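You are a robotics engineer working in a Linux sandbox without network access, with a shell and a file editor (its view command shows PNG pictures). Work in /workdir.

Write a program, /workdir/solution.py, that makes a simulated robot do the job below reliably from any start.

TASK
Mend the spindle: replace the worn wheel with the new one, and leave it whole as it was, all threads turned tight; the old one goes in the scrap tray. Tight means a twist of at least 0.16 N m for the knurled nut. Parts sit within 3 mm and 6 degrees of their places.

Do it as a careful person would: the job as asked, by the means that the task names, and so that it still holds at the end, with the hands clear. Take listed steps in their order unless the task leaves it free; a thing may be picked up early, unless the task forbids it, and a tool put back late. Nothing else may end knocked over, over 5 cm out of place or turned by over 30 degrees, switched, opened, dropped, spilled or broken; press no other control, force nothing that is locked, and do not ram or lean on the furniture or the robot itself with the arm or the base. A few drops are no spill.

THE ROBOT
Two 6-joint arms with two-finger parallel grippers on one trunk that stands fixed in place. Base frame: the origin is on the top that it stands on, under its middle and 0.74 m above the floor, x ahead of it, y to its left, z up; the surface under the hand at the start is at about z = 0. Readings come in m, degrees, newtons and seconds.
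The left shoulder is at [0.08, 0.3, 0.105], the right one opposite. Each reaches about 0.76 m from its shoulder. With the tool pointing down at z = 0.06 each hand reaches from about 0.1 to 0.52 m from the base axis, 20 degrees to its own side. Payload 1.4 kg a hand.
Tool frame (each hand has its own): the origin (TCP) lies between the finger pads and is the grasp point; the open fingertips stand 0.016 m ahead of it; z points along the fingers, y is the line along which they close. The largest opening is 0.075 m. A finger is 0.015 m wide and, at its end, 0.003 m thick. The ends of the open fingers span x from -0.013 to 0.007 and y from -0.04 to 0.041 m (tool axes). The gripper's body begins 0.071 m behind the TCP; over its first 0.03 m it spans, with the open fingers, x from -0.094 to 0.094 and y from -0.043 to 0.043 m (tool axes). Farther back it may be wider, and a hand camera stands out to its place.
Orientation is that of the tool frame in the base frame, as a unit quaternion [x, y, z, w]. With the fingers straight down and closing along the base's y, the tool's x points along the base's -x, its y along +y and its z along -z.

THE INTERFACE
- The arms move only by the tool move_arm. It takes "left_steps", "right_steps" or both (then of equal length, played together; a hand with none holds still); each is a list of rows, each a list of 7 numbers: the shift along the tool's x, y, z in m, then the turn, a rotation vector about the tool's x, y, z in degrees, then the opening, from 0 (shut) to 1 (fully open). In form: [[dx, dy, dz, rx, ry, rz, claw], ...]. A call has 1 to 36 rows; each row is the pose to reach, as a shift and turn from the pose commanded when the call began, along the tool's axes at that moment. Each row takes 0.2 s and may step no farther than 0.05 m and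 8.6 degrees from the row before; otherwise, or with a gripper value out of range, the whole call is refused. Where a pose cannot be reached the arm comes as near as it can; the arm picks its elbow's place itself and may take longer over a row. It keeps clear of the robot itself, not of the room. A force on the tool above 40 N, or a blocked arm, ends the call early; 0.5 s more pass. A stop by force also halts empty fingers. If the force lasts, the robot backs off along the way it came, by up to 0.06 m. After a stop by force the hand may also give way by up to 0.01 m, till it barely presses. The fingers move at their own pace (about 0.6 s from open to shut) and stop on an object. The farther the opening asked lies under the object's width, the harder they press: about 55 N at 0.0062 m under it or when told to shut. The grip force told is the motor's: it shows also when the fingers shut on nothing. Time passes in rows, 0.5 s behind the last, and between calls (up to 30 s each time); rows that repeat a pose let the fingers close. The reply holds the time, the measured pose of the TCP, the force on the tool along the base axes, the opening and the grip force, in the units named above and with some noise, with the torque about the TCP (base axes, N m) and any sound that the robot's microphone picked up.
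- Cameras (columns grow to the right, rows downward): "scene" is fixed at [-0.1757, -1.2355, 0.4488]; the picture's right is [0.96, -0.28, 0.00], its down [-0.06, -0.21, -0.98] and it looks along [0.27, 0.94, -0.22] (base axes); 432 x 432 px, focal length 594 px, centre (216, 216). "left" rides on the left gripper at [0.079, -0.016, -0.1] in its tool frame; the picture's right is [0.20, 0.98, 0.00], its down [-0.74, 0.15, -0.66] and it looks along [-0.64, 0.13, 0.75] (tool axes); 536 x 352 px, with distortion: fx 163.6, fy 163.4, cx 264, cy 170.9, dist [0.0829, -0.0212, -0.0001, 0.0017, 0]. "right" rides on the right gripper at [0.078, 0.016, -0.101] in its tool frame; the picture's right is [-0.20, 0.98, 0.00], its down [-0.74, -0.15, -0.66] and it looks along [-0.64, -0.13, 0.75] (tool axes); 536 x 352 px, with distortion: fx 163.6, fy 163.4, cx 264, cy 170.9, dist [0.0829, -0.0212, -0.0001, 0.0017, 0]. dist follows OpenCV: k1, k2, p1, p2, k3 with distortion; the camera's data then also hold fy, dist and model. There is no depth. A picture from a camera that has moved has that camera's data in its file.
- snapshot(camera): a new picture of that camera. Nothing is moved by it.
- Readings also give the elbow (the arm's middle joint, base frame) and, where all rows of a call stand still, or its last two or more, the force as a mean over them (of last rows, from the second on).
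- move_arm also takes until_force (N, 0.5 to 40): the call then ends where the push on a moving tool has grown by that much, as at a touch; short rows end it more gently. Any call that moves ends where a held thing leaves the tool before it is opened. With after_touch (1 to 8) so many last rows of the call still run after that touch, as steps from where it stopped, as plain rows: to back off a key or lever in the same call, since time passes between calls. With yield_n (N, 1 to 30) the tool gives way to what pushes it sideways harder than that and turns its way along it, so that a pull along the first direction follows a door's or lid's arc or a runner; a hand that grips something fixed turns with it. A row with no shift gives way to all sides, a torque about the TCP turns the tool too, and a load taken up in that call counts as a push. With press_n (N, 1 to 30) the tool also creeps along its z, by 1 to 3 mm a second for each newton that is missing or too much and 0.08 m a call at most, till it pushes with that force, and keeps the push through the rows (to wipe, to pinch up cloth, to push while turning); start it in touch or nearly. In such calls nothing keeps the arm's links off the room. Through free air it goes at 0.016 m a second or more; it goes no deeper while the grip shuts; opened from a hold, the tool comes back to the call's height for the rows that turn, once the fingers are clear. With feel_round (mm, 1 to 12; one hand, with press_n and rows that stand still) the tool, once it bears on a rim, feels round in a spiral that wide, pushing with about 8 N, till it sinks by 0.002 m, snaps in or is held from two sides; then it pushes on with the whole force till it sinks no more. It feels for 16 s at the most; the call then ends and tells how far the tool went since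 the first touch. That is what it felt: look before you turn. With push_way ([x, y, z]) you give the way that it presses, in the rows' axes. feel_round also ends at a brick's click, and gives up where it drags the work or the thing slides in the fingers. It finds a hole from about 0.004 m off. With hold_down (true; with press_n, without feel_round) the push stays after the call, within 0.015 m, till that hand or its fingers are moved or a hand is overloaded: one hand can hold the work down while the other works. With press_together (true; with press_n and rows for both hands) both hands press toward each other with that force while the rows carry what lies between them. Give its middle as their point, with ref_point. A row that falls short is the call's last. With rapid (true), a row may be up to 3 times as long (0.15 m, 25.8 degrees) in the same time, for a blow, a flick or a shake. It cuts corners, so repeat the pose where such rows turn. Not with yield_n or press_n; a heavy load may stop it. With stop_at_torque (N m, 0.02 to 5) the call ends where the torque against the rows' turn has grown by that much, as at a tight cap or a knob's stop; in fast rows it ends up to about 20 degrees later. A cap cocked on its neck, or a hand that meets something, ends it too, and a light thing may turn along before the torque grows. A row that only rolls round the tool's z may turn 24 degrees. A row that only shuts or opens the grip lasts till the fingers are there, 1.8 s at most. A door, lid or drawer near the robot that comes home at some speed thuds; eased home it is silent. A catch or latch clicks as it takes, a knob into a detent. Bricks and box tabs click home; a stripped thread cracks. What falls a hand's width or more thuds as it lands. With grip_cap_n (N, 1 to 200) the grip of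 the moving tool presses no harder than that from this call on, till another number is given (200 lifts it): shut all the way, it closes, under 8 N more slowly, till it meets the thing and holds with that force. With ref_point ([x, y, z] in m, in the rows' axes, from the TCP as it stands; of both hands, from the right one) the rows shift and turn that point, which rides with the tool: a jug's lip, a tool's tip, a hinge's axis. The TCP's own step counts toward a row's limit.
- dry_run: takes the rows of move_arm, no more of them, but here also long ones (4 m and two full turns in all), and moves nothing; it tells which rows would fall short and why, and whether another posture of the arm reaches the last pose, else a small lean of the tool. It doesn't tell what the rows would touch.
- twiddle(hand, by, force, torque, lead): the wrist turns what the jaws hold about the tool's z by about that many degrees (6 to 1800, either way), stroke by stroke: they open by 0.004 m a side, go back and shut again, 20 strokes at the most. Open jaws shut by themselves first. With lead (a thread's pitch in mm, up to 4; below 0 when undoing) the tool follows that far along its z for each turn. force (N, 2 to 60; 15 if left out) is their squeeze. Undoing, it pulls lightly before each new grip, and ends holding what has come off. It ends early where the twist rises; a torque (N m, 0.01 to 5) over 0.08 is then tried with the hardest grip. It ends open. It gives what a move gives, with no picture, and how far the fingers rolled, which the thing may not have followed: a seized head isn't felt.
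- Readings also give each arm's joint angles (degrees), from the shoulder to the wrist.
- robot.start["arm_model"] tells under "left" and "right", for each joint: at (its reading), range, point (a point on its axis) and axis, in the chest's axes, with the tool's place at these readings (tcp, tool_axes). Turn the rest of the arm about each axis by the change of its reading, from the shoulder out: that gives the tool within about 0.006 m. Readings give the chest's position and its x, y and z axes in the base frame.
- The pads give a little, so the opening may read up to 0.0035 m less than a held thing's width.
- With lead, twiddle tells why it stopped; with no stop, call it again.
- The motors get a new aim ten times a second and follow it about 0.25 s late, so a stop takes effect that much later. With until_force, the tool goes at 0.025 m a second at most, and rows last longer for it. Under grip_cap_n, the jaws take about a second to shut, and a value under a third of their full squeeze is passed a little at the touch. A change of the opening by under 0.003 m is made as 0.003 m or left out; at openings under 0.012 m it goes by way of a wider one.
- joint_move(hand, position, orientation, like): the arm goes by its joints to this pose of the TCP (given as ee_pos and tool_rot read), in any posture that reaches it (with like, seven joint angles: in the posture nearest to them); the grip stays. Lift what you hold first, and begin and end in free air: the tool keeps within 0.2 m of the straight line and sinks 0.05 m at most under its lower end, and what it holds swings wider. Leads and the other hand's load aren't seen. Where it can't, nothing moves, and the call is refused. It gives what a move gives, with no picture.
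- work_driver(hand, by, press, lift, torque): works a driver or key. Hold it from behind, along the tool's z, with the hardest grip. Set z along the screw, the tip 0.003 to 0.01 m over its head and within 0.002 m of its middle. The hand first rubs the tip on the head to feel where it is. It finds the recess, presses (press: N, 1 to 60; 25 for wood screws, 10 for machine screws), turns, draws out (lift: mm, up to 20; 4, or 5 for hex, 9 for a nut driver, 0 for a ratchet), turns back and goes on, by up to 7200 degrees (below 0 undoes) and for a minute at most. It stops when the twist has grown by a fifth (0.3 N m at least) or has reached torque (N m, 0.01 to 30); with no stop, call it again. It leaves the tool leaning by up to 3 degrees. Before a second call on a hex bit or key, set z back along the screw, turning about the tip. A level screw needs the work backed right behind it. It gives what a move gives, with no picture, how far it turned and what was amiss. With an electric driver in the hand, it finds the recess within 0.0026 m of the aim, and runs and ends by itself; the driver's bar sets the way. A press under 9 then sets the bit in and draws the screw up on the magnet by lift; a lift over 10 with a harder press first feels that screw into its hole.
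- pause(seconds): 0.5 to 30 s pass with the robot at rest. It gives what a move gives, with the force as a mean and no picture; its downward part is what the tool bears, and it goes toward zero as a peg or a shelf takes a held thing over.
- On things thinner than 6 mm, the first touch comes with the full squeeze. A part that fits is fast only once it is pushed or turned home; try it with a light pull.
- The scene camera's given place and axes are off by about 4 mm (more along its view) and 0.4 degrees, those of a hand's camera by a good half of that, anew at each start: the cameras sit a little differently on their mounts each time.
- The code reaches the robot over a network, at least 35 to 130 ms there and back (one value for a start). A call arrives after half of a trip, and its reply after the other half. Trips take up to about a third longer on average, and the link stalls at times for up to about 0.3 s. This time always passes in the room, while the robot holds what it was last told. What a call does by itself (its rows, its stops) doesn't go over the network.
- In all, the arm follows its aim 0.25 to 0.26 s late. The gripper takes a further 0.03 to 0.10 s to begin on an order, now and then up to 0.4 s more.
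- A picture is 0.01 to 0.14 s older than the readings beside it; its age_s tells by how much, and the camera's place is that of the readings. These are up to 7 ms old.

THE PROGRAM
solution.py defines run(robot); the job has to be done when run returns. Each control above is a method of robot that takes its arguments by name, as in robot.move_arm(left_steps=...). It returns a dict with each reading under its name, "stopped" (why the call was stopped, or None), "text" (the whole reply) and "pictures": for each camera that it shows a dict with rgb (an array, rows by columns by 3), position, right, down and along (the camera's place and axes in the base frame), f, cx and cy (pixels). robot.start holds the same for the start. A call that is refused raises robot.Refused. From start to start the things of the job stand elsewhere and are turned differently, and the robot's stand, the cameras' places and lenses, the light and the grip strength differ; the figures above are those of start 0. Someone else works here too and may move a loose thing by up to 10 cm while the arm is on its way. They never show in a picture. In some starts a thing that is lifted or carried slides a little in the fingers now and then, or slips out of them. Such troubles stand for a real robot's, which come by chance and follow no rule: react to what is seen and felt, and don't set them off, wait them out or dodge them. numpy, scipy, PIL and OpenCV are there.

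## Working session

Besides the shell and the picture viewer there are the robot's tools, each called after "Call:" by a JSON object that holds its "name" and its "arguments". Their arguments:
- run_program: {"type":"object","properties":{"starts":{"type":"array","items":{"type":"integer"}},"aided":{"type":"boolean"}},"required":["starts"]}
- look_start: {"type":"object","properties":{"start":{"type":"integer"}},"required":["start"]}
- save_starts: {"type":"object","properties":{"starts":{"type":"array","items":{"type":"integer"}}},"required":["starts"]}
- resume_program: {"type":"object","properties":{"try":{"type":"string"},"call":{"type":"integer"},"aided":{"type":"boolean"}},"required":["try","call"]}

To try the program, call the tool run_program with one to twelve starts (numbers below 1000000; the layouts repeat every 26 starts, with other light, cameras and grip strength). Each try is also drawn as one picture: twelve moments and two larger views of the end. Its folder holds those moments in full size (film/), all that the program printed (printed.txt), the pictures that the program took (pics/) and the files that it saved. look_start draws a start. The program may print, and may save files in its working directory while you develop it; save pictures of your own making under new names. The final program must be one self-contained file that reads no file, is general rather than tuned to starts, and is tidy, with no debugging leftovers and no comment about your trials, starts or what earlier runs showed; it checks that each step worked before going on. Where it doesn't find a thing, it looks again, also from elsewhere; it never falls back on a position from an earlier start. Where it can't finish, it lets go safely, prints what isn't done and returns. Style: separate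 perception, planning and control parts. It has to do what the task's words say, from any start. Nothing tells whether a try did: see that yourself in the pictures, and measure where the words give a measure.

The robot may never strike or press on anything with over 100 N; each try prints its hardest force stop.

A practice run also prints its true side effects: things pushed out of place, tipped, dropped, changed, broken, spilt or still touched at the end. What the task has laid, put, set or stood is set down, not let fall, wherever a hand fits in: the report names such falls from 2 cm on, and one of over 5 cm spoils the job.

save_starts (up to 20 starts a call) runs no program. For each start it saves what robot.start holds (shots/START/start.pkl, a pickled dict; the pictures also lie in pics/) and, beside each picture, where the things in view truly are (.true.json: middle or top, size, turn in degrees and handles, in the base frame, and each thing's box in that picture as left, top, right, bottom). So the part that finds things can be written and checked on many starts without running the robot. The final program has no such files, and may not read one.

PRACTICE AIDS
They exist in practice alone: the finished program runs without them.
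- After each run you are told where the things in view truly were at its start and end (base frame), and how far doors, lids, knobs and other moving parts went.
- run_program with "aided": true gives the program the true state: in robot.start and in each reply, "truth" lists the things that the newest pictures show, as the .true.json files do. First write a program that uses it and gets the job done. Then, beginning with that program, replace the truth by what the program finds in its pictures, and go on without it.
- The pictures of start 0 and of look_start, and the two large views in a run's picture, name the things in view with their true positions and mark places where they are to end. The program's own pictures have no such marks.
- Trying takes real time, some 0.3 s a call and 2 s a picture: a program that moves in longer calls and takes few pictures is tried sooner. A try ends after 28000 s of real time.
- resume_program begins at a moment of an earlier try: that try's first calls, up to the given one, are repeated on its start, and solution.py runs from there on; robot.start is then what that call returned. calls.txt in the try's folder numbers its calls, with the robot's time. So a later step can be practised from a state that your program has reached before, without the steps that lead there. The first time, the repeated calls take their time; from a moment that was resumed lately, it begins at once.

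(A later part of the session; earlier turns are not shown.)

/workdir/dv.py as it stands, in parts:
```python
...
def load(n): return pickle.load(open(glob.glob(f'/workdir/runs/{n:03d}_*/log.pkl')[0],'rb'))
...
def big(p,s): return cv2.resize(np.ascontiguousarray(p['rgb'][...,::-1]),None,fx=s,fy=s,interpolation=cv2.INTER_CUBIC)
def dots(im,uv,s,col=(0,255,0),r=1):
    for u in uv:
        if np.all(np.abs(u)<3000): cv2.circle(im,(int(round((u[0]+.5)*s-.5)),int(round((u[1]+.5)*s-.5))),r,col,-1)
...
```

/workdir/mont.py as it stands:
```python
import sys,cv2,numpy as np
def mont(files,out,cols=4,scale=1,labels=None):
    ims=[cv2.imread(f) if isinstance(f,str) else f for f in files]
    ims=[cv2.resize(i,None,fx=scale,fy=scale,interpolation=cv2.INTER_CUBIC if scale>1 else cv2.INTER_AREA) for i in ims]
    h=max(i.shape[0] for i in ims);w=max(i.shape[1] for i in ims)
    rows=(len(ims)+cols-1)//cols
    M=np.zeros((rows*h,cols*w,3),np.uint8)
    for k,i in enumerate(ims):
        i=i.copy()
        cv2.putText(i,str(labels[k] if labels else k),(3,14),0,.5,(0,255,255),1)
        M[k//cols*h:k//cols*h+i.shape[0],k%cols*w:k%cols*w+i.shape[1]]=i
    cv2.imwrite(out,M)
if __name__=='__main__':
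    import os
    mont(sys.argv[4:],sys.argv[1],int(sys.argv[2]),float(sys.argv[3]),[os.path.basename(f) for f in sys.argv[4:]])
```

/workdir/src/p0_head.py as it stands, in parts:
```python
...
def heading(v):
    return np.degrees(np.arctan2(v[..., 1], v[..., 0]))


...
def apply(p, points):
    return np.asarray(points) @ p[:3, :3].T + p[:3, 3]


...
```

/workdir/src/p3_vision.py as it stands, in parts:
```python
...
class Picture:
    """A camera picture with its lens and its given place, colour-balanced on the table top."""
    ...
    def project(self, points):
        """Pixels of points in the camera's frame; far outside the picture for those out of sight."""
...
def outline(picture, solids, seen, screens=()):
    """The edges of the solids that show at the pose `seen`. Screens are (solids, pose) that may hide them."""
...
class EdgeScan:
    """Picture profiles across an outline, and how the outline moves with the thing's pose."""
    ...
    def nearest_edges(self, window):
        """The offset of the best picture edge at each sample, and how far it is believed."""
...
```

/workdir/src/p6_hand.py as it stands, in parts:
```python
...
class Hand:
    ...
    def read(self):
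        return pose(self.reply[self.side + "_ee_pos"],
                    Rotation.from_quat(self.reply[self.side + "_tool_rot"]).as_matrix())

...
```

```bash
cd /workdir && for s in 6 13 20; do echo == $s; grep -v -e settle -e stroke -e route runs/007_start$s/notes.txt | cut -c1-230; done
```

```text
== 6
[0 0s] mount 0.96875 [ 0.0758 -0.0163 -0.0986]
[2 4s] mount 0.9479166666666666 [ 0.0769  0.0146 -0.1019]
[6 12s] fix 0.82 228 d [-7.4 -2.1 -0.8] [-1.3  2.9 -2.7] off [ 0.7 -0.1  0.3  0.1 -4.4  1.8] F [-0.1, 0.6, 0.3]
[8 14s] fix 0.79 254 d [-0.4  0.7  0.1] [-0.1  0.2 -0.3] off [ 0.9 -0.3  0.4  0.2 -4.8  2.1] F [1.0, -1.1, 0.5]
[10 16s] grip guard 0.0248
[11 16s] fix 0.88 107 d [-1.6  2.6 -1.3] [-1.3 -1.1  0.2] off [ 0.6 -2.5  3.  -1.9 -4.2  1.8] F [0.7, 0.4, 0.6]
[11 16s]   held 0.77 197 [38.5 -1.1 95.3] z[-24.   -0.1] yaw 115.4 at [ 0.6 -0.2 62.9] z[-1.7  1.2] yaw 0.3 ([0.199, 0.03, 0.117], -90.0, 0)
[13 19s] fix 0.72 90 d [-1.4 -0.8 -0.8] [0.5 0.1 0.2] off [ 0.1 -2.1  2.7 -1.5 -3.7  1.3] F [0.0, 0.6, -1.0]
[13 19s]   held 0.8 206 [38.7 -1.1 94.9] z[-23.9  -0.1] yaw 115.8 at [ -2.8   3.4 142.7] z[-1.3  0.4] yaw 0.1 ([0.197, 0.032, 0.196], -90.0, 1)
[13 19s] park 0.09 [298.8 437.8 102.8] z[21.  12.1] yaw -150.0
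[23 33s] down -0.012000000000000002 0.005640077138600499 [-0.4, -0.5, 5.7]
[25 34s] [300.1 437.3  -6. ] z[0.3 0. ] yaw 92.1 ([0.303, 0.447, 0.053], 2.0, 0)
[27 36s] table 0.8404494382022472 194 [299.6 437.6  -6.7] z[ 0.7 -1.5] yaw 92.2
[29 41s] fix 0.89 261 d [ 2.9 -1.2 -1.2] [-0.2  0.4  0.3] off [ 0.7 -1.5  2.5 -1.7 -4.2  1.5] F [0.2, 0.3, 0.8]
[31 43s] fix 0.82 250 d [ 0.  -0.3  0.1] [0.  0.  0.1] off [ 0.7 -1.4  2.3 -1.6 -4.2  1.4] F [0.8, -1.2, 1.7]
[33 46s] fix 0.88 191 d [ 1.9 -0.7 -0.7] [-0.3  0.3  0.1] off [ 1.2 -1.2  2.2 -1.8 -4.7  1.7] F [0.0, -0.2, 0.1]
[33 46s] nut 0 ([0.2, 0.03, 0.127], -90.0, 0)
[46 77s] fix 0.9 201 d [-0.3 -0.2  0.2] [-0.1  0.1 -0. ] off [ 1.1 -1.2  2.2 -1.8 -4.7  1.7] F [0.4, 0.9, 0.4]
[46 77s] nut 3 ([0.2, 0.03, 0.128], -91.0, 0)
[59 109s] fix 0.9 200 d [-0.   0.2 -0.1] [ 0.   0.1 -0. ] off [ 1.2 -1.2  2.2 -1.8 -4.8  1.8] F [0.2, -0.1, -0.5]
[59 109s] nut 6 ([0.2, 0.03, 0.13], -93.0, 0)
[72 140s] fix 0.9 197 d [0.  0.4 0.3] [0.  0.  0.1] off [ 1.2 -1.3  2.2 -1.7 -4.8  1.7] F [-0.7, 3.0, -2.0]
[72 140s] nut 9 ([0.2, 0.03, 0.131], -94.0, 0)
[89 176s] fix 0.91 199 d [-0.9 -1.  -0.2] [ 0.1 -0.1 -0.3] off [ 0.9 -1.2  2.1 -1.7 -4.7  1.7] F [-0.3, -2.3, 0.8]
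[89 176s] nut 12 ([0.2, 0.03, 0.133], -96.0, 0)
[108 213s] fix 0.9 199 d [ 0.6  0.6 -0. ] [-0.  -0.1  0.3] off [ 1.  -1.3  2.3 -1.8 -4.6  1.6] F [-0.4, 0.1, -0.5]
[108 213s] nut 15 ([0.2, 0.03, 0.134], -98.0, 0)
[127 251s] fix 0.9 198 d [ 0.1 -0.1 -0. ] [ 0.1  0.  -0. ] off [ 1.  -1.2  2.2 -1.8 -4.6  1.6] F [-0.5, -0.2, 0.7]
[127 251s] nut 18 ([0.2, 0.03, 0.136], -99.0, 0)
[131 258s] fix 0.88 203 d [-3.6  0.5  0.6] [ 0.3 -0.1 -0.1] off [ 0.4 -1.4  2.2 -1.3 -4.3  1. ] F [0.0, 0.9, -2.4]
[131 258s]   held 0.79 38 [ 0.3 -0.9 19.4] z[-11.5   0.6] yaw 180.0 at [ -0.3   1.2 134.9] z[-1.1 -0.2] yaw -2.8 ([0.199, 0.031, 0.143], 20.0, 1)
[133 261s] fix 0.93 204 d [ 2.2  0.7 -0.5] [-0.3 -0.6  0.1] off [ 0.6 -1.8  2.9 -2.  -4.   1.2] F [-0.6, 0.9, -1.5]
[133 261s]   held 0.98 46 [-0.4 -0.7 19.9] z[-10.8   2.1] yaw 180.0 at [  3.7  -0.5 143.4] z[0.5 1.6] yaw -61.9 ([0.203, 0.031, 0.152], -39.0, 0)
[133 261s] park 0.0892 [377.4 299.9  17.6] z[11.9  0. ] yaw 180.0
[142 273s] down -0.009000000000000003 0.005899382112809205 [0.5, -0.2, 4.2]
[144 274s] [382.2 298.7  -5.1] z[-1.   1.7] yaw 0.1 ([0.385, 0.306, 0.007], 23.0, 0)
[146 276s] table 0.8767123287671232 64 [381.6 299.5  -5. ] z[-1.6 -0.3] yaw 0.1
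[148 280s] fix 0.91 218 d [-0.6 -0.2  0.5] [ 0.2  0.  -0.2] off [ 0.4 -1.7  2.6 -1.7 -3.9  1.3] F [0.6, -0.9, -0.2]
[150 282s] fix 0.86 185 d [ 0.5 -0.2  0.3] [-0.1 -0.1 -0.1] off [ 0.5 -1.8  2.6 -1.8 -3.9  1.5] F [0.4, -0.9, 0.4]
[153 285s] grip flange 0.0248
[154 285s] fix 0.9 166 d [-0.2 -1.   0.2] [ 0.2  0.2 -0.1] off [ 0.4 -1.3  2.1 -1.5 -4.   1.4] F [-1.5, -0.3, 0.3]
[154 285s]   held 0.89 50 [ 4.7 -1.3 20.5] z[-21.8   1.9] yaw 115.3 at [ -0.5   0.2 106.9] z[ 4. -4.] yaw 0.1 ([0.2, 0.03, 0.113], -90.0, 0)
[156 288s] fix 0.93 162 d [-0.1  0.2  0.2] [0.  0.1 0.1] off [ 0.4 -1.3  2.  -1.3 -4.   1.3] F [-0.9, 1.1, -2.2]
[156 288s]   held 0.68 41 [ 6.  -1.4 18.9] z[-15.1   1.2] yaw 116.4 at [ -2.    3.2 149.3] z[0.6 1.6] yaw 0.1 ([0.2, 0.031, 0.154], -90.0, 0)
[156 288s] park 0.08585079288415354 [335.8 106.8  20.9] z[13.7 -9.6] yaw 145.0
[164 298s] down -0.006 0.00642090575072796 [-0.1, 0.2, 4.9]
[166 299s] [335.4 105.9   1.4] z[-0.8  1.7] yaw 27.6 ([0.342, 0.109, 0.007], -63.0, 0)
[168 301s] table 1.0 72 [337.1 106.    1.2] z[ 4.4 -2.1] yaw 27.6
[170 305s] fix 0.88 150 d [1.5 0.7 0.3] [ 0.   0.3 -0.1] off [ 0.9 -1.1  1.7 -1.1 -4.5  1.8] F [-0.3, -0.9, 1.2]
[172 307s] fix 0.81 173 d [ 0.3 -0.6 -0.4] [ 0.2 -0.3  0.2] off [ 0.7 -0.9  1.6 -1.1 -4.   1.5] F [0.4, 0.3, 0.1]
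[176 312s] grip worn wheel 0.0529
[177 312s] fix 0.94 161 d [-0.1 -0.   0.1] [-0.  0. -0.] off [ 0.7 -0.9  1.6 -1.1 -4.   1.5] F [-0.2, 0.4, 0.6]
[177 312s]   held 0.26 27 [ 5.  -0.5 23.8] z[-18.7  -0.7] yaw 116.3 at [ 0.2  0.7 73.4] z[-1.3  0.1] yaw -0.0 ([0.2, 0.03, 0.09], -91.0, 0)
[179 315s] fix 0.99 110 d [-1.6 -0.2  0.3] [ 0.   0.1 -0.2] off [ 0.4 -1.   1.6 -1.  -4.   1.4] F [-0.2, 0.4, -2.0]
[179 315s]   held 0.81 84 [ 4.3 -0.9 24.7] z[-19.8  -0. ] yaw 116.0 at [ -0.7   1.4 144.8] z[-0.  -0.8] yaw -0.2 ([0.199, 0.032, 0.162], -91.0, 0)
[179 315s] park 0.06165238397673412 [376.  184.9  23.2] z[18.4 -6.7] yaw 160.0
[187 326s] down -0.006 0.004942712084505432 [0.2, 0.0, 3.4]
[189 327s] [380.2 182.1  -2.7] z[ 0.4 -0.4] yaw 42.7 ([0.383, 0.188, 0.016], -48.0, 0)
[191 328s] table 0.9285714285714285 117 [379.9 181.7  -3.1] z[-0.4 -0.4] yaw 42.7
[193 332s] fix 1.0 170 d [ 1.6  0.7 -0.7] [-0.3  0.3  0. ] off [ 1.  -1.1  1.9 -1.3 -4.6  1.8] F [0.2, 0.4, 0.0]
[195 336s] fix 0.99 136 d [-2.4 -0.9 -0.2] [0.7 0.6 0.3] off [ 0.7 -0.2  0.8  0.1 -4.7  1. ] F [0.4, -1.1, 0.4]
[197 340s] fix 0.98 126 d [ 2.6 -1.2  2. ] [-0.6 -2.1 -0.2] off [ 0.2 -1.   1.3 -1.1 -3.4  1.4] F [-0.4, -0.9, 0.6]
[197 340s] real 374
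== 13
[0 0s] mount 0.96875 [ 0.082  -0.0161 -0.104 ]
[2 4s] mount 0.9479166666666666 [ 0.0781  0.0192 -0.1013]
[6 11s] fix 0.79 254 d [-6.3  6.3  5.1] [ 3.1  0.1 -1.4] off [ 1.1 -1.5 -0.  -0.6  1.   3.3] F [1.0, -0.1, 0.8]
[8 13s] fix 0.76 308 d [-1.8  0.  -0.4] [-0.1 -0.1  0.2] off [ 1.7 -1.8  0.2 -0.5  0.6  3.6] F [0.0, 0.3, 0.5]
[12 17s] grip guard 0.0248
[13 17s] fix 0.78 136 d [ 0.5 -1.  -0.4] [ 0.1 -0.2  0.1] off [ 1.4 -2.   0.5 -0.7  0.8  3.1] F [-0.2, 1.3, 0.7]
[13 17s]   held 0.69 182 [39.9 -0.  95.2] z[-24.3   0.2] yaw -134.3 at [ 0.2  0.4 63.8] z[-0.  -0.3] yaw 0.1 ([0.2, -0.17, 0.117], -90.0, 0)
[15 20s] fix 0.72 124 d [-0.8 -0.1 -0.3] [ 0.5 -0.8 -0.5] off [ 1.8 -3.   1.3 -1.5  0.3  3.9] F [0.0, -1.3, -1.1]
[15 20s]   held 0.83 220 [39.8 -0.1 95.4] z[-24.1   0.1] yaw -134.1 at [ -1.3   0.1 145.1] z[-0.5 -0.5] yaw -0.5 ([0.199, -0.17, 0.198], -90.0, 1)
[15 20s] park 0.09 [  84.  -574.6  102.8] z[  2.1 -24.1] yaw 95.0
[21 32s] down -1.734723475976807e-18 0.005673079227982242 [-0.5, 0.9, 6.0]
[23 33s] [  84.7 -574.8    5. ] z[ 0.1 -0.5] yaw -127.9 ([0.068, -0.586, 0.053], 142.0, 0)
[25 34s] table 0.852882703777336 226 [  85.1 -573.2    4.2] z[0.5 1.2] yaw -127.4
[27 40s] fix 0.84 259 d [ 0.3  0.3 -1.5] [0.2 0.6 0.1] off [ 1.3 -2.7  1.4 -1.6  1.   3.4] F [1.8, 1.4, 1.2]
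[29 42s] fix 0.87 292 d [ 0.1 -0.5 -0.1] [-0.1  0.1 -0.1] off [ 1.2 -2.6  1.4 -1.5  1.   3.4] F [0.2, 0.5, 0.8]
[31 45s] fix 0.88 258 d [-1.7  0.9  0.2] [ 0.1  0.1 -0. ] off [ 1.6 -2.7  1.4 -1.3  1.   3.8] F [0.1, 0.8, 0.9]
[31 45s] nut 0 ([0.2, -0.17, 0.127], -90.0, 0)
[44 76s] fix 0.89 252 d [-0.2 -0.1  0.1] [ 0.  -0.1  0. ] off [ 1.6 -2.8  1.5 -1.3  1.   3.9] F [-0.6, -0.7, -0.7]
[44 76s] nut 3 ([0.2, -0.17, 0.128], -94.0, 0)
[57 106s] fix 0.89 255 d [ 0.4 -0.1 -0. ] [-0.   0.1 -0. ] off [ 1.5 -2.7  1.4 -1.3  1.   3.8] F [-0.9, -0.4, -1.0]
[57 106s] nut 6 ([0.2, -0.17, 0.13], -96.0, 0)
[70 137s] fix 0.89 256 d [-0.3  0.2  0.1] [-0. -0.  0.] off [ 1.6 -2.8  1.4 -1.3  1.   3.9] F [-0.3, -0.1, -0.1]
[70 137s] nut 9 ([0.2, -0.17, 0.131], -98.0, 0)
[87 171s] fix 0.9 259 d [-0.1  0.1 -0.2] [ 0.  -0.1 -0.1] off [ 1.7 -2.8  1.5 -1.3  0.9  4.1] F [-0.5, -0.8, -0.4]
[87 171s] nut 12 ([0.2, -0.17, 0.133], -99.0, 0)
[106 206s] fix 0.88 255 d [ 0.5 -0.4  0.1] [0.  0.1 0.2] off [ 1.4 -2.7  1.4 -1.3  1.1  3.6] F [-0.8, -0.4, -0.4]
[106 206s] nut 15 ([0.2, -0.17, 0.134], -101.0, 0)
[125 242s] fix 0.89 254 d [-0.5  0.4  0. ] [ 0. -0.  0.] off [ 1.6 -2.8  1.4 -1.3  1.1  3.8] F [0.0, 0.1, -1.2]
[125 242s] nut 18 ([0.2, -0.17, 0.136], -103.0, 0)
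[129 248s] fix 0.95 233 d [ 2.7 -0.2  0.1] [ 0.6 -0.4 -0.2] off [ 0.9 -2.9  1.5 -1.8  1.3  3.2] F [-1.0, -1.3, -1.4]
[129 248s]   held 0.77 34 [ 0.6 -0.1 16.5] z[-13.2  -0.1] yaw 180.0 at [  1.   -0.5 135.2] z[-0.1  0.7] yaw 102.3 ([0.201, -0.17, 0.142], 16.0, 0)
[131 251s] fix 0.87 235 d [-1.1  0.4 -0.3] [-0.3 -0.   0.2] off [ 1.4 -2.9  1.6 -1.7  1.   3.4] F [0.7, 0.2, -1.8]
[131 251s]   held 0.95 42 [ 0.3 -0.  16.8] z[-12.2  -0.9] yaw -180.0 at [ -1.6   1.8 145.9] z[ 1.2 -0.1] yaw 43.6 ([0.199, -0.168, 0.153], -43.0, 1)
[131 251s] park 0.09 [ 219.1 -527.1   17.6] z[ 6.8 -9.8] yaw 125.0
[137 261s] down -1.734723475976807e-18 0.004822225093661455 [0.4, 0.5, 4.5]
[139 262s] [ 221.1 -528.6    5.9] z[-0.5 -0.9] yaw -55.0 ([0.209, -0.543, 0.007], -142.0, 0)
[141 263s] table 0.9857142857142858 69 [ 221.2 -529.2    2.6] z[-1.6  2.7] yaw -55.0
[143 268s] fix 0.87 240 d [ 0.  -0.7  0.6] [-0.1 -0.2 -0.2] off [ 1.4 -3.   1.5 -1.5  0.8  3.6] F [0.9, -0.2, 0.1]
[145 270s] fix 0.84 244 d [ 0.  -0.5  0.2] [-0.3  0.3  0. ] off [ 1.3 -2.7  1.2 -1.2  0.8  3.5] F [1.3, -0.9, 2.7]
[148 273s] grip flange 0.0245
[149 273s] fix 0.93 223 d [ 1.  -0.2  0.1] [-0.   0.5 -0. ] off [ 0.8 -2.2  0.9 -1.   1.2  3. ] F [0.2, -1.2, 5.7]
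[149 273s]   held 0.9 47 [ 3.6 -0.1 21.7] z[-22.1  -0.6] yaw -134.6 at [  0.5   0.4 106.8] z[4.8 3.2] yaw -0.1 ([0.2, -0.17, 0.113], -88.0, 0)
[151 275s] fix 0.9 194 d [ 0.5  1.2 -0.4] [ 0.  -0.1  0.2] off [ 1.  -2.1  0.9 -1.2  1.2  3. ] F [-0.2, 0.0, -0.6]
[151 275s]   held 0.4 23 [ 4.9  0.  22.3] z[-18.7   0.2] yaw -135.4 at [  0.6   0.8 145.1] z[1.8 1.4] yaw 0.1 ([0.201, -0.169, 0.152], -88.0, 0)
[151 275s] park 0.09 [ 286.7 -458.6   20.9] z[13.7 -9.6] yaw 145.0
[158 285s] down -0.003000000000000001 0.0068479508919239256 [0.0, -0.6, 8.4]
[160 286s] [ 288.2 -458.9    1.9] z[ 1.7 -0.9] yaw -78.0 ([0.281, -0.472, 0.007], -166.0, 0)
[162 288s] table 0.9863013698630136 72 [ 288.1 -458.7    4. ] z[ 4.5 -4. ] yaw -78.1
[164 292s] fix 0.92 216 d [-0.2 -1.   1.1] [-0.1 -0.  -0. ] off [ 0.8 -2.2  0.7 -0.9  1.2  2.9] F [0.2, -0.2, 0.7]
[166 294s] fix 0.91 254 d [-1.1 -0.4 -0.8] [-0.1  0.1 -0.1] off [ 1.  -2.3  0.9 -0.8  1.1  3.1] F [0.1, -0.3, 0.5]
[171 300s] grip worn wheel 0.053
[172 300s] fix 0.98 202 d [-1.   0.3  0.2] [ 0.2 -0.5 -0.1] off [ 1.5 -2.9  1.2 -1.   0.6  3.7] F [-0.4, -0.3, 0.5]
[172 300s]   held 0.37 35 [ 4.   0.  23.2] z[-19.4  -0.1] yaw -135.1 at [-0.5  0.1 73.3] z[-0.7 -0.3] yaw -0.1 ([0.2, -0.17, 0.09], -90.0, 0)
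[174 303s] fix 0.98 154 d [1.7 1.1 0.2] [0.  0.1 0.3] off [ 1.2 -2.4  0.9 -1.1  1.   3.2] F [-1.7, -0.3, -1.2]
[174 303s]   held 0.91 84 [ 3.5 -0.1 23.5] z[-19.9   0.4] yaw -135.1 at [  1.7   1.1 144.4] z[-0.2  0.5] yaw -0.0 ([0.201, -0.169, 0.161], -90.0, 0)
[174 303s] park 0.0892 [ 365.5 -381.8   23.2] z[18.9 -5.1] yaw 165.0
[180 312s] down -1.734723475976807e-18 0.004753189152788426 [0.5, 0.4, 3.9]
[182 313s] [ 369.8 -383.5    4.6] z[0.6 0.3] yaw -58.2 ([0.364, -0.396, 0.016], -148.0, 0)
[184 314s] table 0.9841269841269841 124 [ 369.2 -382.3    3.9] z[-0.8  0.6] yaw -58.2
[186 318s] fix 0.99 191 d [ 1.1 -0.2 -0.7] [ 0.1  0.3 -0.1] off [ 0.7 -2.1  0.9 -1.2  1.3  2.9] F [-0.4, -0.3, 0.6]
[188 321s] fix 1.0 133 d [ 0.5 -3.5  1.2] [ 0.1 -1.  -0.4] off [-0.1 -3.2  1.2 -1.1  1.1  2.3] F [-0.3, 0.4, 0.4]
[190 326s] fix 0.99 139 d [-9.1  3.8 -1.1] [ 0.5 -0.6  1.2] off [ 3.7 -4.1  2.  -0.4 -0.1  4.9] F [-0.6, 0.1, 1.3]
[190 326s] real 380
== 20
[0 0s] mount 0.8125 [ 0.0771 -0.0162 -0.0974]
[2 4s] mount 0.9895833333333334 [ 0.0807  0.0154 -0.1004]
[6 12s] fix 0.84 254 d [-1.7  3.2  3.9] [-0.1 -1.6 -5.1] off [ 2.1  0.2 -1.   0.3 -4.5  5.9] F [0.5, 0.2, 0.4]
[8 14s] fix 0.81 282 d [-1.1  0.2 -0.1] [-0.1 -0.1  0.2] off [ 2.4  0.2 -0.9  0.3 -4.5  5.9] F [0.4, 0.2, 1.2]
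[13 19s] grip guard 0.0248
[14 19s] fix 0.84 112 d [-0.3 -2.6 -0.4] [ 0.9 -0.6 -0.2] off [ 2.3 -1.3  0.8 -0.9 -4.7  5.9] F [0.4, 0.7, 0.1]
[14 19s]   held 0.73 184 [39.3  0.2 94.6] z[-24.2   0. ] yaw -114.2 at [ 0.4 -0.6 63.9] z[-0.5 -1. ] yaw -0.4 ([0.2, -0.02, 0.117], -90.0, 0)
[16 23s] fix 0.72 90 d [-0.3  0.5  0.1] [-0.2  0.1 -0.1] off [ 2.4 -1.   0.4 -0.6 -4.8  6.1] F [-0.7, -0.9, -2.2]
[16 23s]   held 0.77 193 [39.3  0.2 94.4] z[-24.2  -0. ] yaw -114.1 at [ -1.1  -2.3 145. ] z[-0.1 -0.3] yaw -0.5 ([0.199, -0.021, 0.197], -90.0, 1)
[16 23s] park 0.09 [ 298.8 -437.8  102.8] z[ 21.  -12.1] yaw 150.0
[24 35s] down -0.006 0.006588484862029148 [-1.7, 0.9, 6.7]
[26 36s] [ 300.2 -437.9    1.1] z[ 0.1 -0.2] yaw -93.6 ([0.296, -0.441, 0.053], 177.0, 0)
[28 38s] table 0.8580645161290322 208 [ 300.3 -438.     0.4] z[-0.5  1.6] yaw -93.7
[30 43s] fix 0.84 210 d [ 1.   0.6 -1.4] [-0.   0.2 -0.1] off [ 2.2 -0.7  0.4 -0.8 -4.6  6.1] F [0.3, 0.1, 1.0]
[32 45s] fix 0.86 226 d [-0.3  0.4 -0. ] [ 0.1 -0.2  0.1] off [ 2.3 -0.8  0.5 -0.9 -4.7  6.1] F [-0.8, 0.7, 1.4]
[34 48s] fix 0.89 251 d [-2.4  0.5  0. ] [-0.3 -0.1  0.2] off [ 2.9 -0.8  0.4 -0.7 -5.   6.4] F [-1.3, -1.0, -0.5]
[34 48s] nut 0 ([0.2, -0.02, 0.127], -90.0, 0)
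[47 79s] fix 0.89 246 d [-0.1 -0.  -0.2] [-0. -0. -0.] off [ 2.9 -0.8  0.5 -0.7 -5.   6.4] F [-0.1, -0.8, -0.1]
[47 79s] nut 3 ([0.2, -0.02, 0.128], -96.0, 0)
[60 110s] fix 0.86 237 d [ 0.1 -0.1  0.4] [-0.   0.  -0.1] off [ 2.9 -0.7  0.4 -0.6 -5.   6.5] F [0.0, -0.5, -1.4]
[60 110s] nut 6 ([0.2, -0.02, 0.13], -103.0, 0)
[73 140s] fix 0.84 232 d [-0.1  0.1 -0.3] [-0.1 -0.1  0.1] off [ 3.  -0.7  0.4 -0.6 -5.1  6.4] F [-2.1, -2.1, -2.0]
[73 140s] nut 9 ([0.2, -0.02, 0.131], -104.0, 0)
[90 176s] fix 0.82 224 d [-0.1  0.  -0.3] [0.1 0.1 0.1] off [ 2.9 -0.8  0.5 -0.8 -4.9  6.2] F [-1.6, -1.6, -0.8]
[90 176s] nut 12 ([0.2, -0.02, 0.133], -104.0, 0)
[109 212s] fix 0.72 204 d [0.3 0.1 0. ] [-0.1  0.   0. ] off [ 2.9 -0.6  0.4 -0.6 -4.9  6.2] F [0.5, 0.8, -1.6]
[109 212s] nut 15 ([0.2, -0.02, 0.134], -104.0, 0)
[128 249s] fix 0.8 216 d [ 0.2 -0.   0.1] [ 0.  0. -0.] off [ 2.8 -0.6  0.3 -0.6 -4.9  6.2] F [-0.5, 0.0, -0.3]
[128 249s] nut 18 ([0.2, -0.02, 0.136], -104.0, 0)
[132 255s] fix 0.94 229 d [ 2.8 -0.8 -0.1] [ 0.9  0.7 -0.7] off [ 1.7 -1.   0.7 -1.1 -3.8  5.8] F [-0.6, -1.5, -0.6]
[132 255s]   held 0.68 32 [ 1.6 -0.2 17.2] z[-12.8   1. ] yaw -180.0 at [  0.8  -1.  135.4] z[ 0.  -0.7] yaw 122.5 ([0.2, -0.02, 0.142], 15.0, 1)
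[134 258s] fix 0.86 185 d [-1.5 -0.4 -0.2] [-0.1 -1.   0.2] off [ 2.4 -1.5  1.4 -1.6 -4.8  6.2] F [-0.2, -0.3, -0.4]
[134 258s]   held 0.98 46 [ 1.4 -0.2 17.6] z[-11.8   0.9] yaw 180.0 at [ -2.6  -1.5 144.6] z[-1.3  0.7] yaw 63.7 ([0.198, -0.021, 0.152], -43.0, 1)
[134 258s] park 0.09 [ 337.4 -299.9   17.6] z[11.9  0. ] yaw 180.0
[142 270s] down -0.006 0.005039793686223287 [-0.9, 0.5, 4.5]
[144 271s] [ 338.3 -300.    -0.9] z[0.3 1. ] yaw 0.0 ([0.337, -0.303, 0.007], -107.0, 0)
[146 272s] table 0.782608695652174 54 [ 340.1 -301.    -3.9] z[-1.9  1.3] yaw 0.1
[148 277s] fix 0.86 209 d [-0.1 -0.5  1. ] [ 0.1 -0.2 -0.1] off [ 2.5 -1.7  1.4 -1.5 -4.9  6.3] F [0.2, -0.4, 1.7]
[150 279s] fix 0.9 198 d [ 0.4  0.1 -0.6] [ 0.1 -0.2  0.1] off [ 2.5 -1.8  1.7 -1.9 -5.   6.1] F [1.0, 0.5, 0.7]
[152 281s] grip flange 0.0248
[153 281s] fix 0.91 166 d [0.1 0.8 0.4] [-0.4  0.4 -0. ] off [ 2.4 -1.2  0.8 -1.2 -4.8  6.2] F [-0.5, -0.3, -0.7]
[153 281s]   held 0.87 47 [ 4.2 -0.2 21.6] z[-21.   -0.3] yaw -114.8 at [ -0.   -0.3 106.6] z[2.5 3.9] yaw -0.1 ([0.2, -0.02, 0.113], -90.0, 0)
[155 283s] fix 0.93 170 d [-0.9 -0.2 -0.1] [0.  0.  0.1] off [ 2.5 -1.3  1.  -1.2 -4.8  6.2] F [-0.7, -0.9, -1.1]
[155 283s]   held 0.53 31 [ 5.4  0.1 20.7] z[-14.6  -0.8] yaw -115.5 at [ -1.7  -3.  146.4] z[ 0.1 -2.2] yaw -0.1 ([0.2, -0.021, 0.152], -90.0, 0)
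[155 283s] park 0.09 [ 320.  -205.3   20.9] z[15.7  5.7] yaw -160.0
[163 294s] down -0.006 0.0068142964078801195 [-1.1, 0.0, 5.5]
[165 295s] [ 319.7 -205.2    0.2] z[-1.7 -1.4] yaw -43.5 ([0.321, -0.208, 0.007], -134.0, 0)
[167 297s] table 1.0 72 [ 321.2 -205.3    0.2] z[4.1 1.1] yaw -43.5
[169 301s] fix 0.9 168 d [ 1.  -0.7  0.3] [-0.1  0.1 -0.2] off [ 2.3 -1.3  0.9 -1.  -4.8  6.1] F [-0.9, -0.2, -0.5]
[171 303s] fix 0.91 222 d [ 0.4  0.4 -0.5] [-0.  -0.   0.1] off [ 2.3 -1.2  0.9 -1.2 -4.7  6. ] F [1.0, 1.0, 1.1]
[176 309s] grip worn wheel 0.0529
[177 309s] fix 0.87 145 d [ 0.4  0.1 -0.2] [0.1 0.  0.3] off [ 2.1 -1.2  1.  -1.3 -4.5  5.7] F [-0.2, -0.2, -0.2]
[177 309s]   held 0.38 35 [ 4.7 -0.  23.6] z[-20.4   0.1] yaw -115.0 at [ 0.  -0.  73.2] z[0.2 0.6] yaw 0.3 ([0.2, -0.02, 0.09], -90.0, 0)
[179 312s] fix 1.0 115 d [-1.1 -0.7  0.7] [ 0.  -0.  -0.2] off [ 2.3 -1.4  1.1 -1.2 -4.6  6. ] F [-1.6, 0.3, -0.8]
[179 312s]   held 0.85 82 [ 5.  -0.1 23.6] z[-19.2   0.3] yaw -115.2 at [ -1.7  -3.9 143.7] z[-0.5 -0.3] yaw 0.2 ([0.198, -0.023, 0.16], -90.0, 0)
[179 312s] park 0.07794779087614066 [ 335.5 -107.    23.2] z[16.1 11.2] yaw -145.0
[187 322s] down -0.006 0.007279773595804175 [-0.2, 0.1, 5.5]
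[189 323s] [ 337.6 -105.     0.5] z[-0.5  0. ] yaw -28.4 ([0.338, -0.107, 0.016], -118.0, 0)
[191 325s] table 0.5360000000000004 67 [ 338.8 -104.8   -0.2] z[-1.5 -0.3] yaw -28.4
[193 328s] fix 0.8 143 d [ 2.1  0.2 -0.7] [-0.1  0.4 -0.1] off [ 1.8 -0.9  0.6 -1.  -4.3  5.7] F [-0.5, -0.9, -0.5]
[195 332s] fix 0.99 133 d [-1.4 -0.1  0.7] [-0.2 -0.3 -0.1] off [ 2.2 -1.2  0.6 -1.  -4.8  6.2] F [0.6, 1.1, 0.9]
[197 336s] fix 1.0 143 d [-2.   0.3 -0.7] [-0.7 -0.1  0.1] off [ 2.8 -0.7  0.3 -0.3 -5.3  6.5] F [1.5, 0.1, 0.6]
[197 336s] real 383
```

```bash
cd /workdir && cat > dl.py <<'EOF'
"""offline helpers for new-format logs"""
import numpy as np, cv2, pickle, glob, time, sys
from mont import mont
from dv import big, dots, start, truth
np.set_printoptions(precision=4, suppress=True, linewidth=200)
for f in sorted(glob.glob('/workdir/src/p*.py')): exec(open(f).read())
def log(n, s): return pickle.load(open(f'/workdir/runs/{n:03d}_start{s}/log.pkl','rb'))
def frames(L):
    st={};out={}
    for e in L['log']:
        st.update({k:v for k,v in e['r'].items() if k not in('pictures','truth')})
        for c,p in e['r'].get('pictures',{}).items(): out[e['n'],c]=dict(p=p,c=c,w=st.get(c+'_width'),st=dict(st),truth={t['name']:t for t in e['r'].get('truth',[])})
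    return out
def deser(ss):
    out=[]
    for n,d in ss:
        o=globals()[n].__new__(globals()[n]);o.__dict__.update(d);out.append(o)
    return out
def overlay(p,items,s=3):
    im=big(p,s);P=Picture(p)
    for solids,seen,screens in items:
        E=outline(P,solids,seen,screens) if isinstance(solids,list) else solids
        if not len(E.points): continue
        sc=EdgeScan(P,E,seen,np.zeros(3),7);o,b=sc.nearest_edges(.8);ok=(b>.3)&(abs(o)<.8);c=E.colours!=''
        dots(im,sc.pixels[ok&c],s,(0,255,0));dots(im,sc.pixels[~ok&c],s,(0,0,255));dots(im,sc.pixels[~c],s,(255,255,0),0)
    return im
def fmt(T): return f"{(T[:3,3]*1e3).round(1)} z{np.degrees(T[:2,2]).round(1)} yaw {heading(T[:3,0]):.1f}"
def crop(im,uv,s,half):
    x,y=int(uv[0]*s),int(uv[1]*s);pad=cv2.copyMakeBorder(im,half,half,half,half,0)
    x=min(max(x,0),im.shape[1]);y=min(max(y,0),im.shape[0])
    return pad[y:y+2*half,x:x+2*half]
EOF
cat > t3.py <<'EOF'
from dl import *
L=log(7,6);F=frames(L)
ks=[k for k in F if k[0] in (13,133,156,179,193,195,197,168,191)]
mont([big(F[k]['p'],1.25) for k in ks],'v/a.png',3,1,[k[0] for k in ks])
EOF
python3 t3.py
```

```text
(no output)
```

View /workdir/v/a.png

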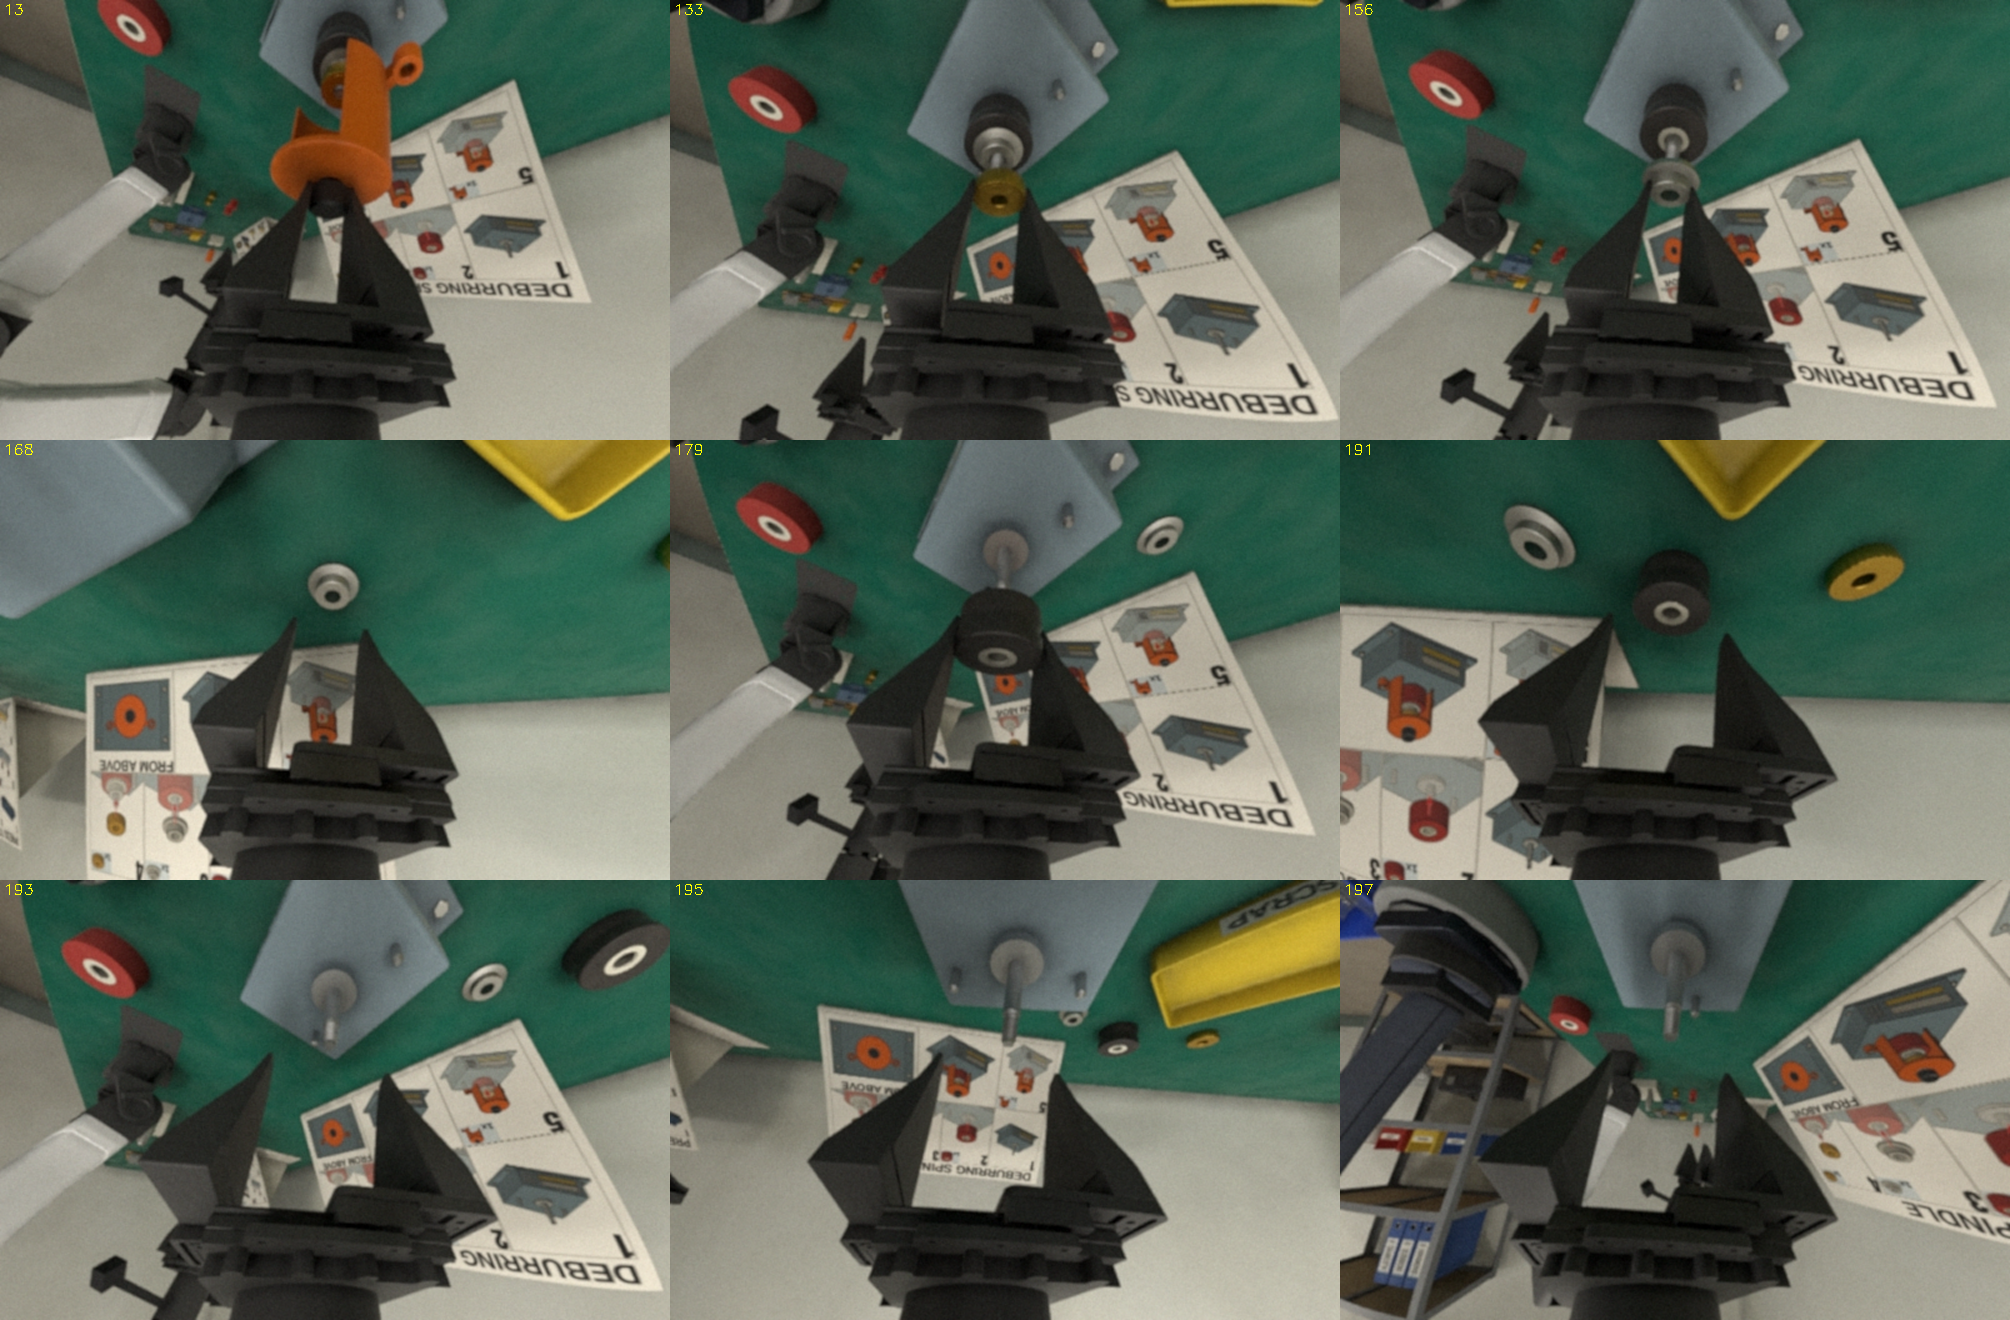

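```bash
cd /workdir && cat > t3.py <<'EOF'
from dl import *
out=[];lab=[]
for s,ks in ((6,(133,154,156,168,179,191,195,197)),(13,(131,141,151,162,174,184,188,190))):
  L=log(7,s);F=frames(L)
  for k in F:
    if k[0] not in ks: continue
    fs=[f for f in L['fits'] if f['id']==k];f=fs[0];P=Picture(F[k]['p'])
    sol=deser(f['solids']);c=np.array([0,0,.1 if len(sol)>4 else .007])
    im=big(F[k]['p'],5)
    out.append(crop(im,P.project(apply(f['fit'][0],c)),5,240));lab.append(f'{s}:{k[0]}')
mont(out,'v/a.png',4,1,lab)
EOF
python3 t3.py
```

```text
(no output)
```

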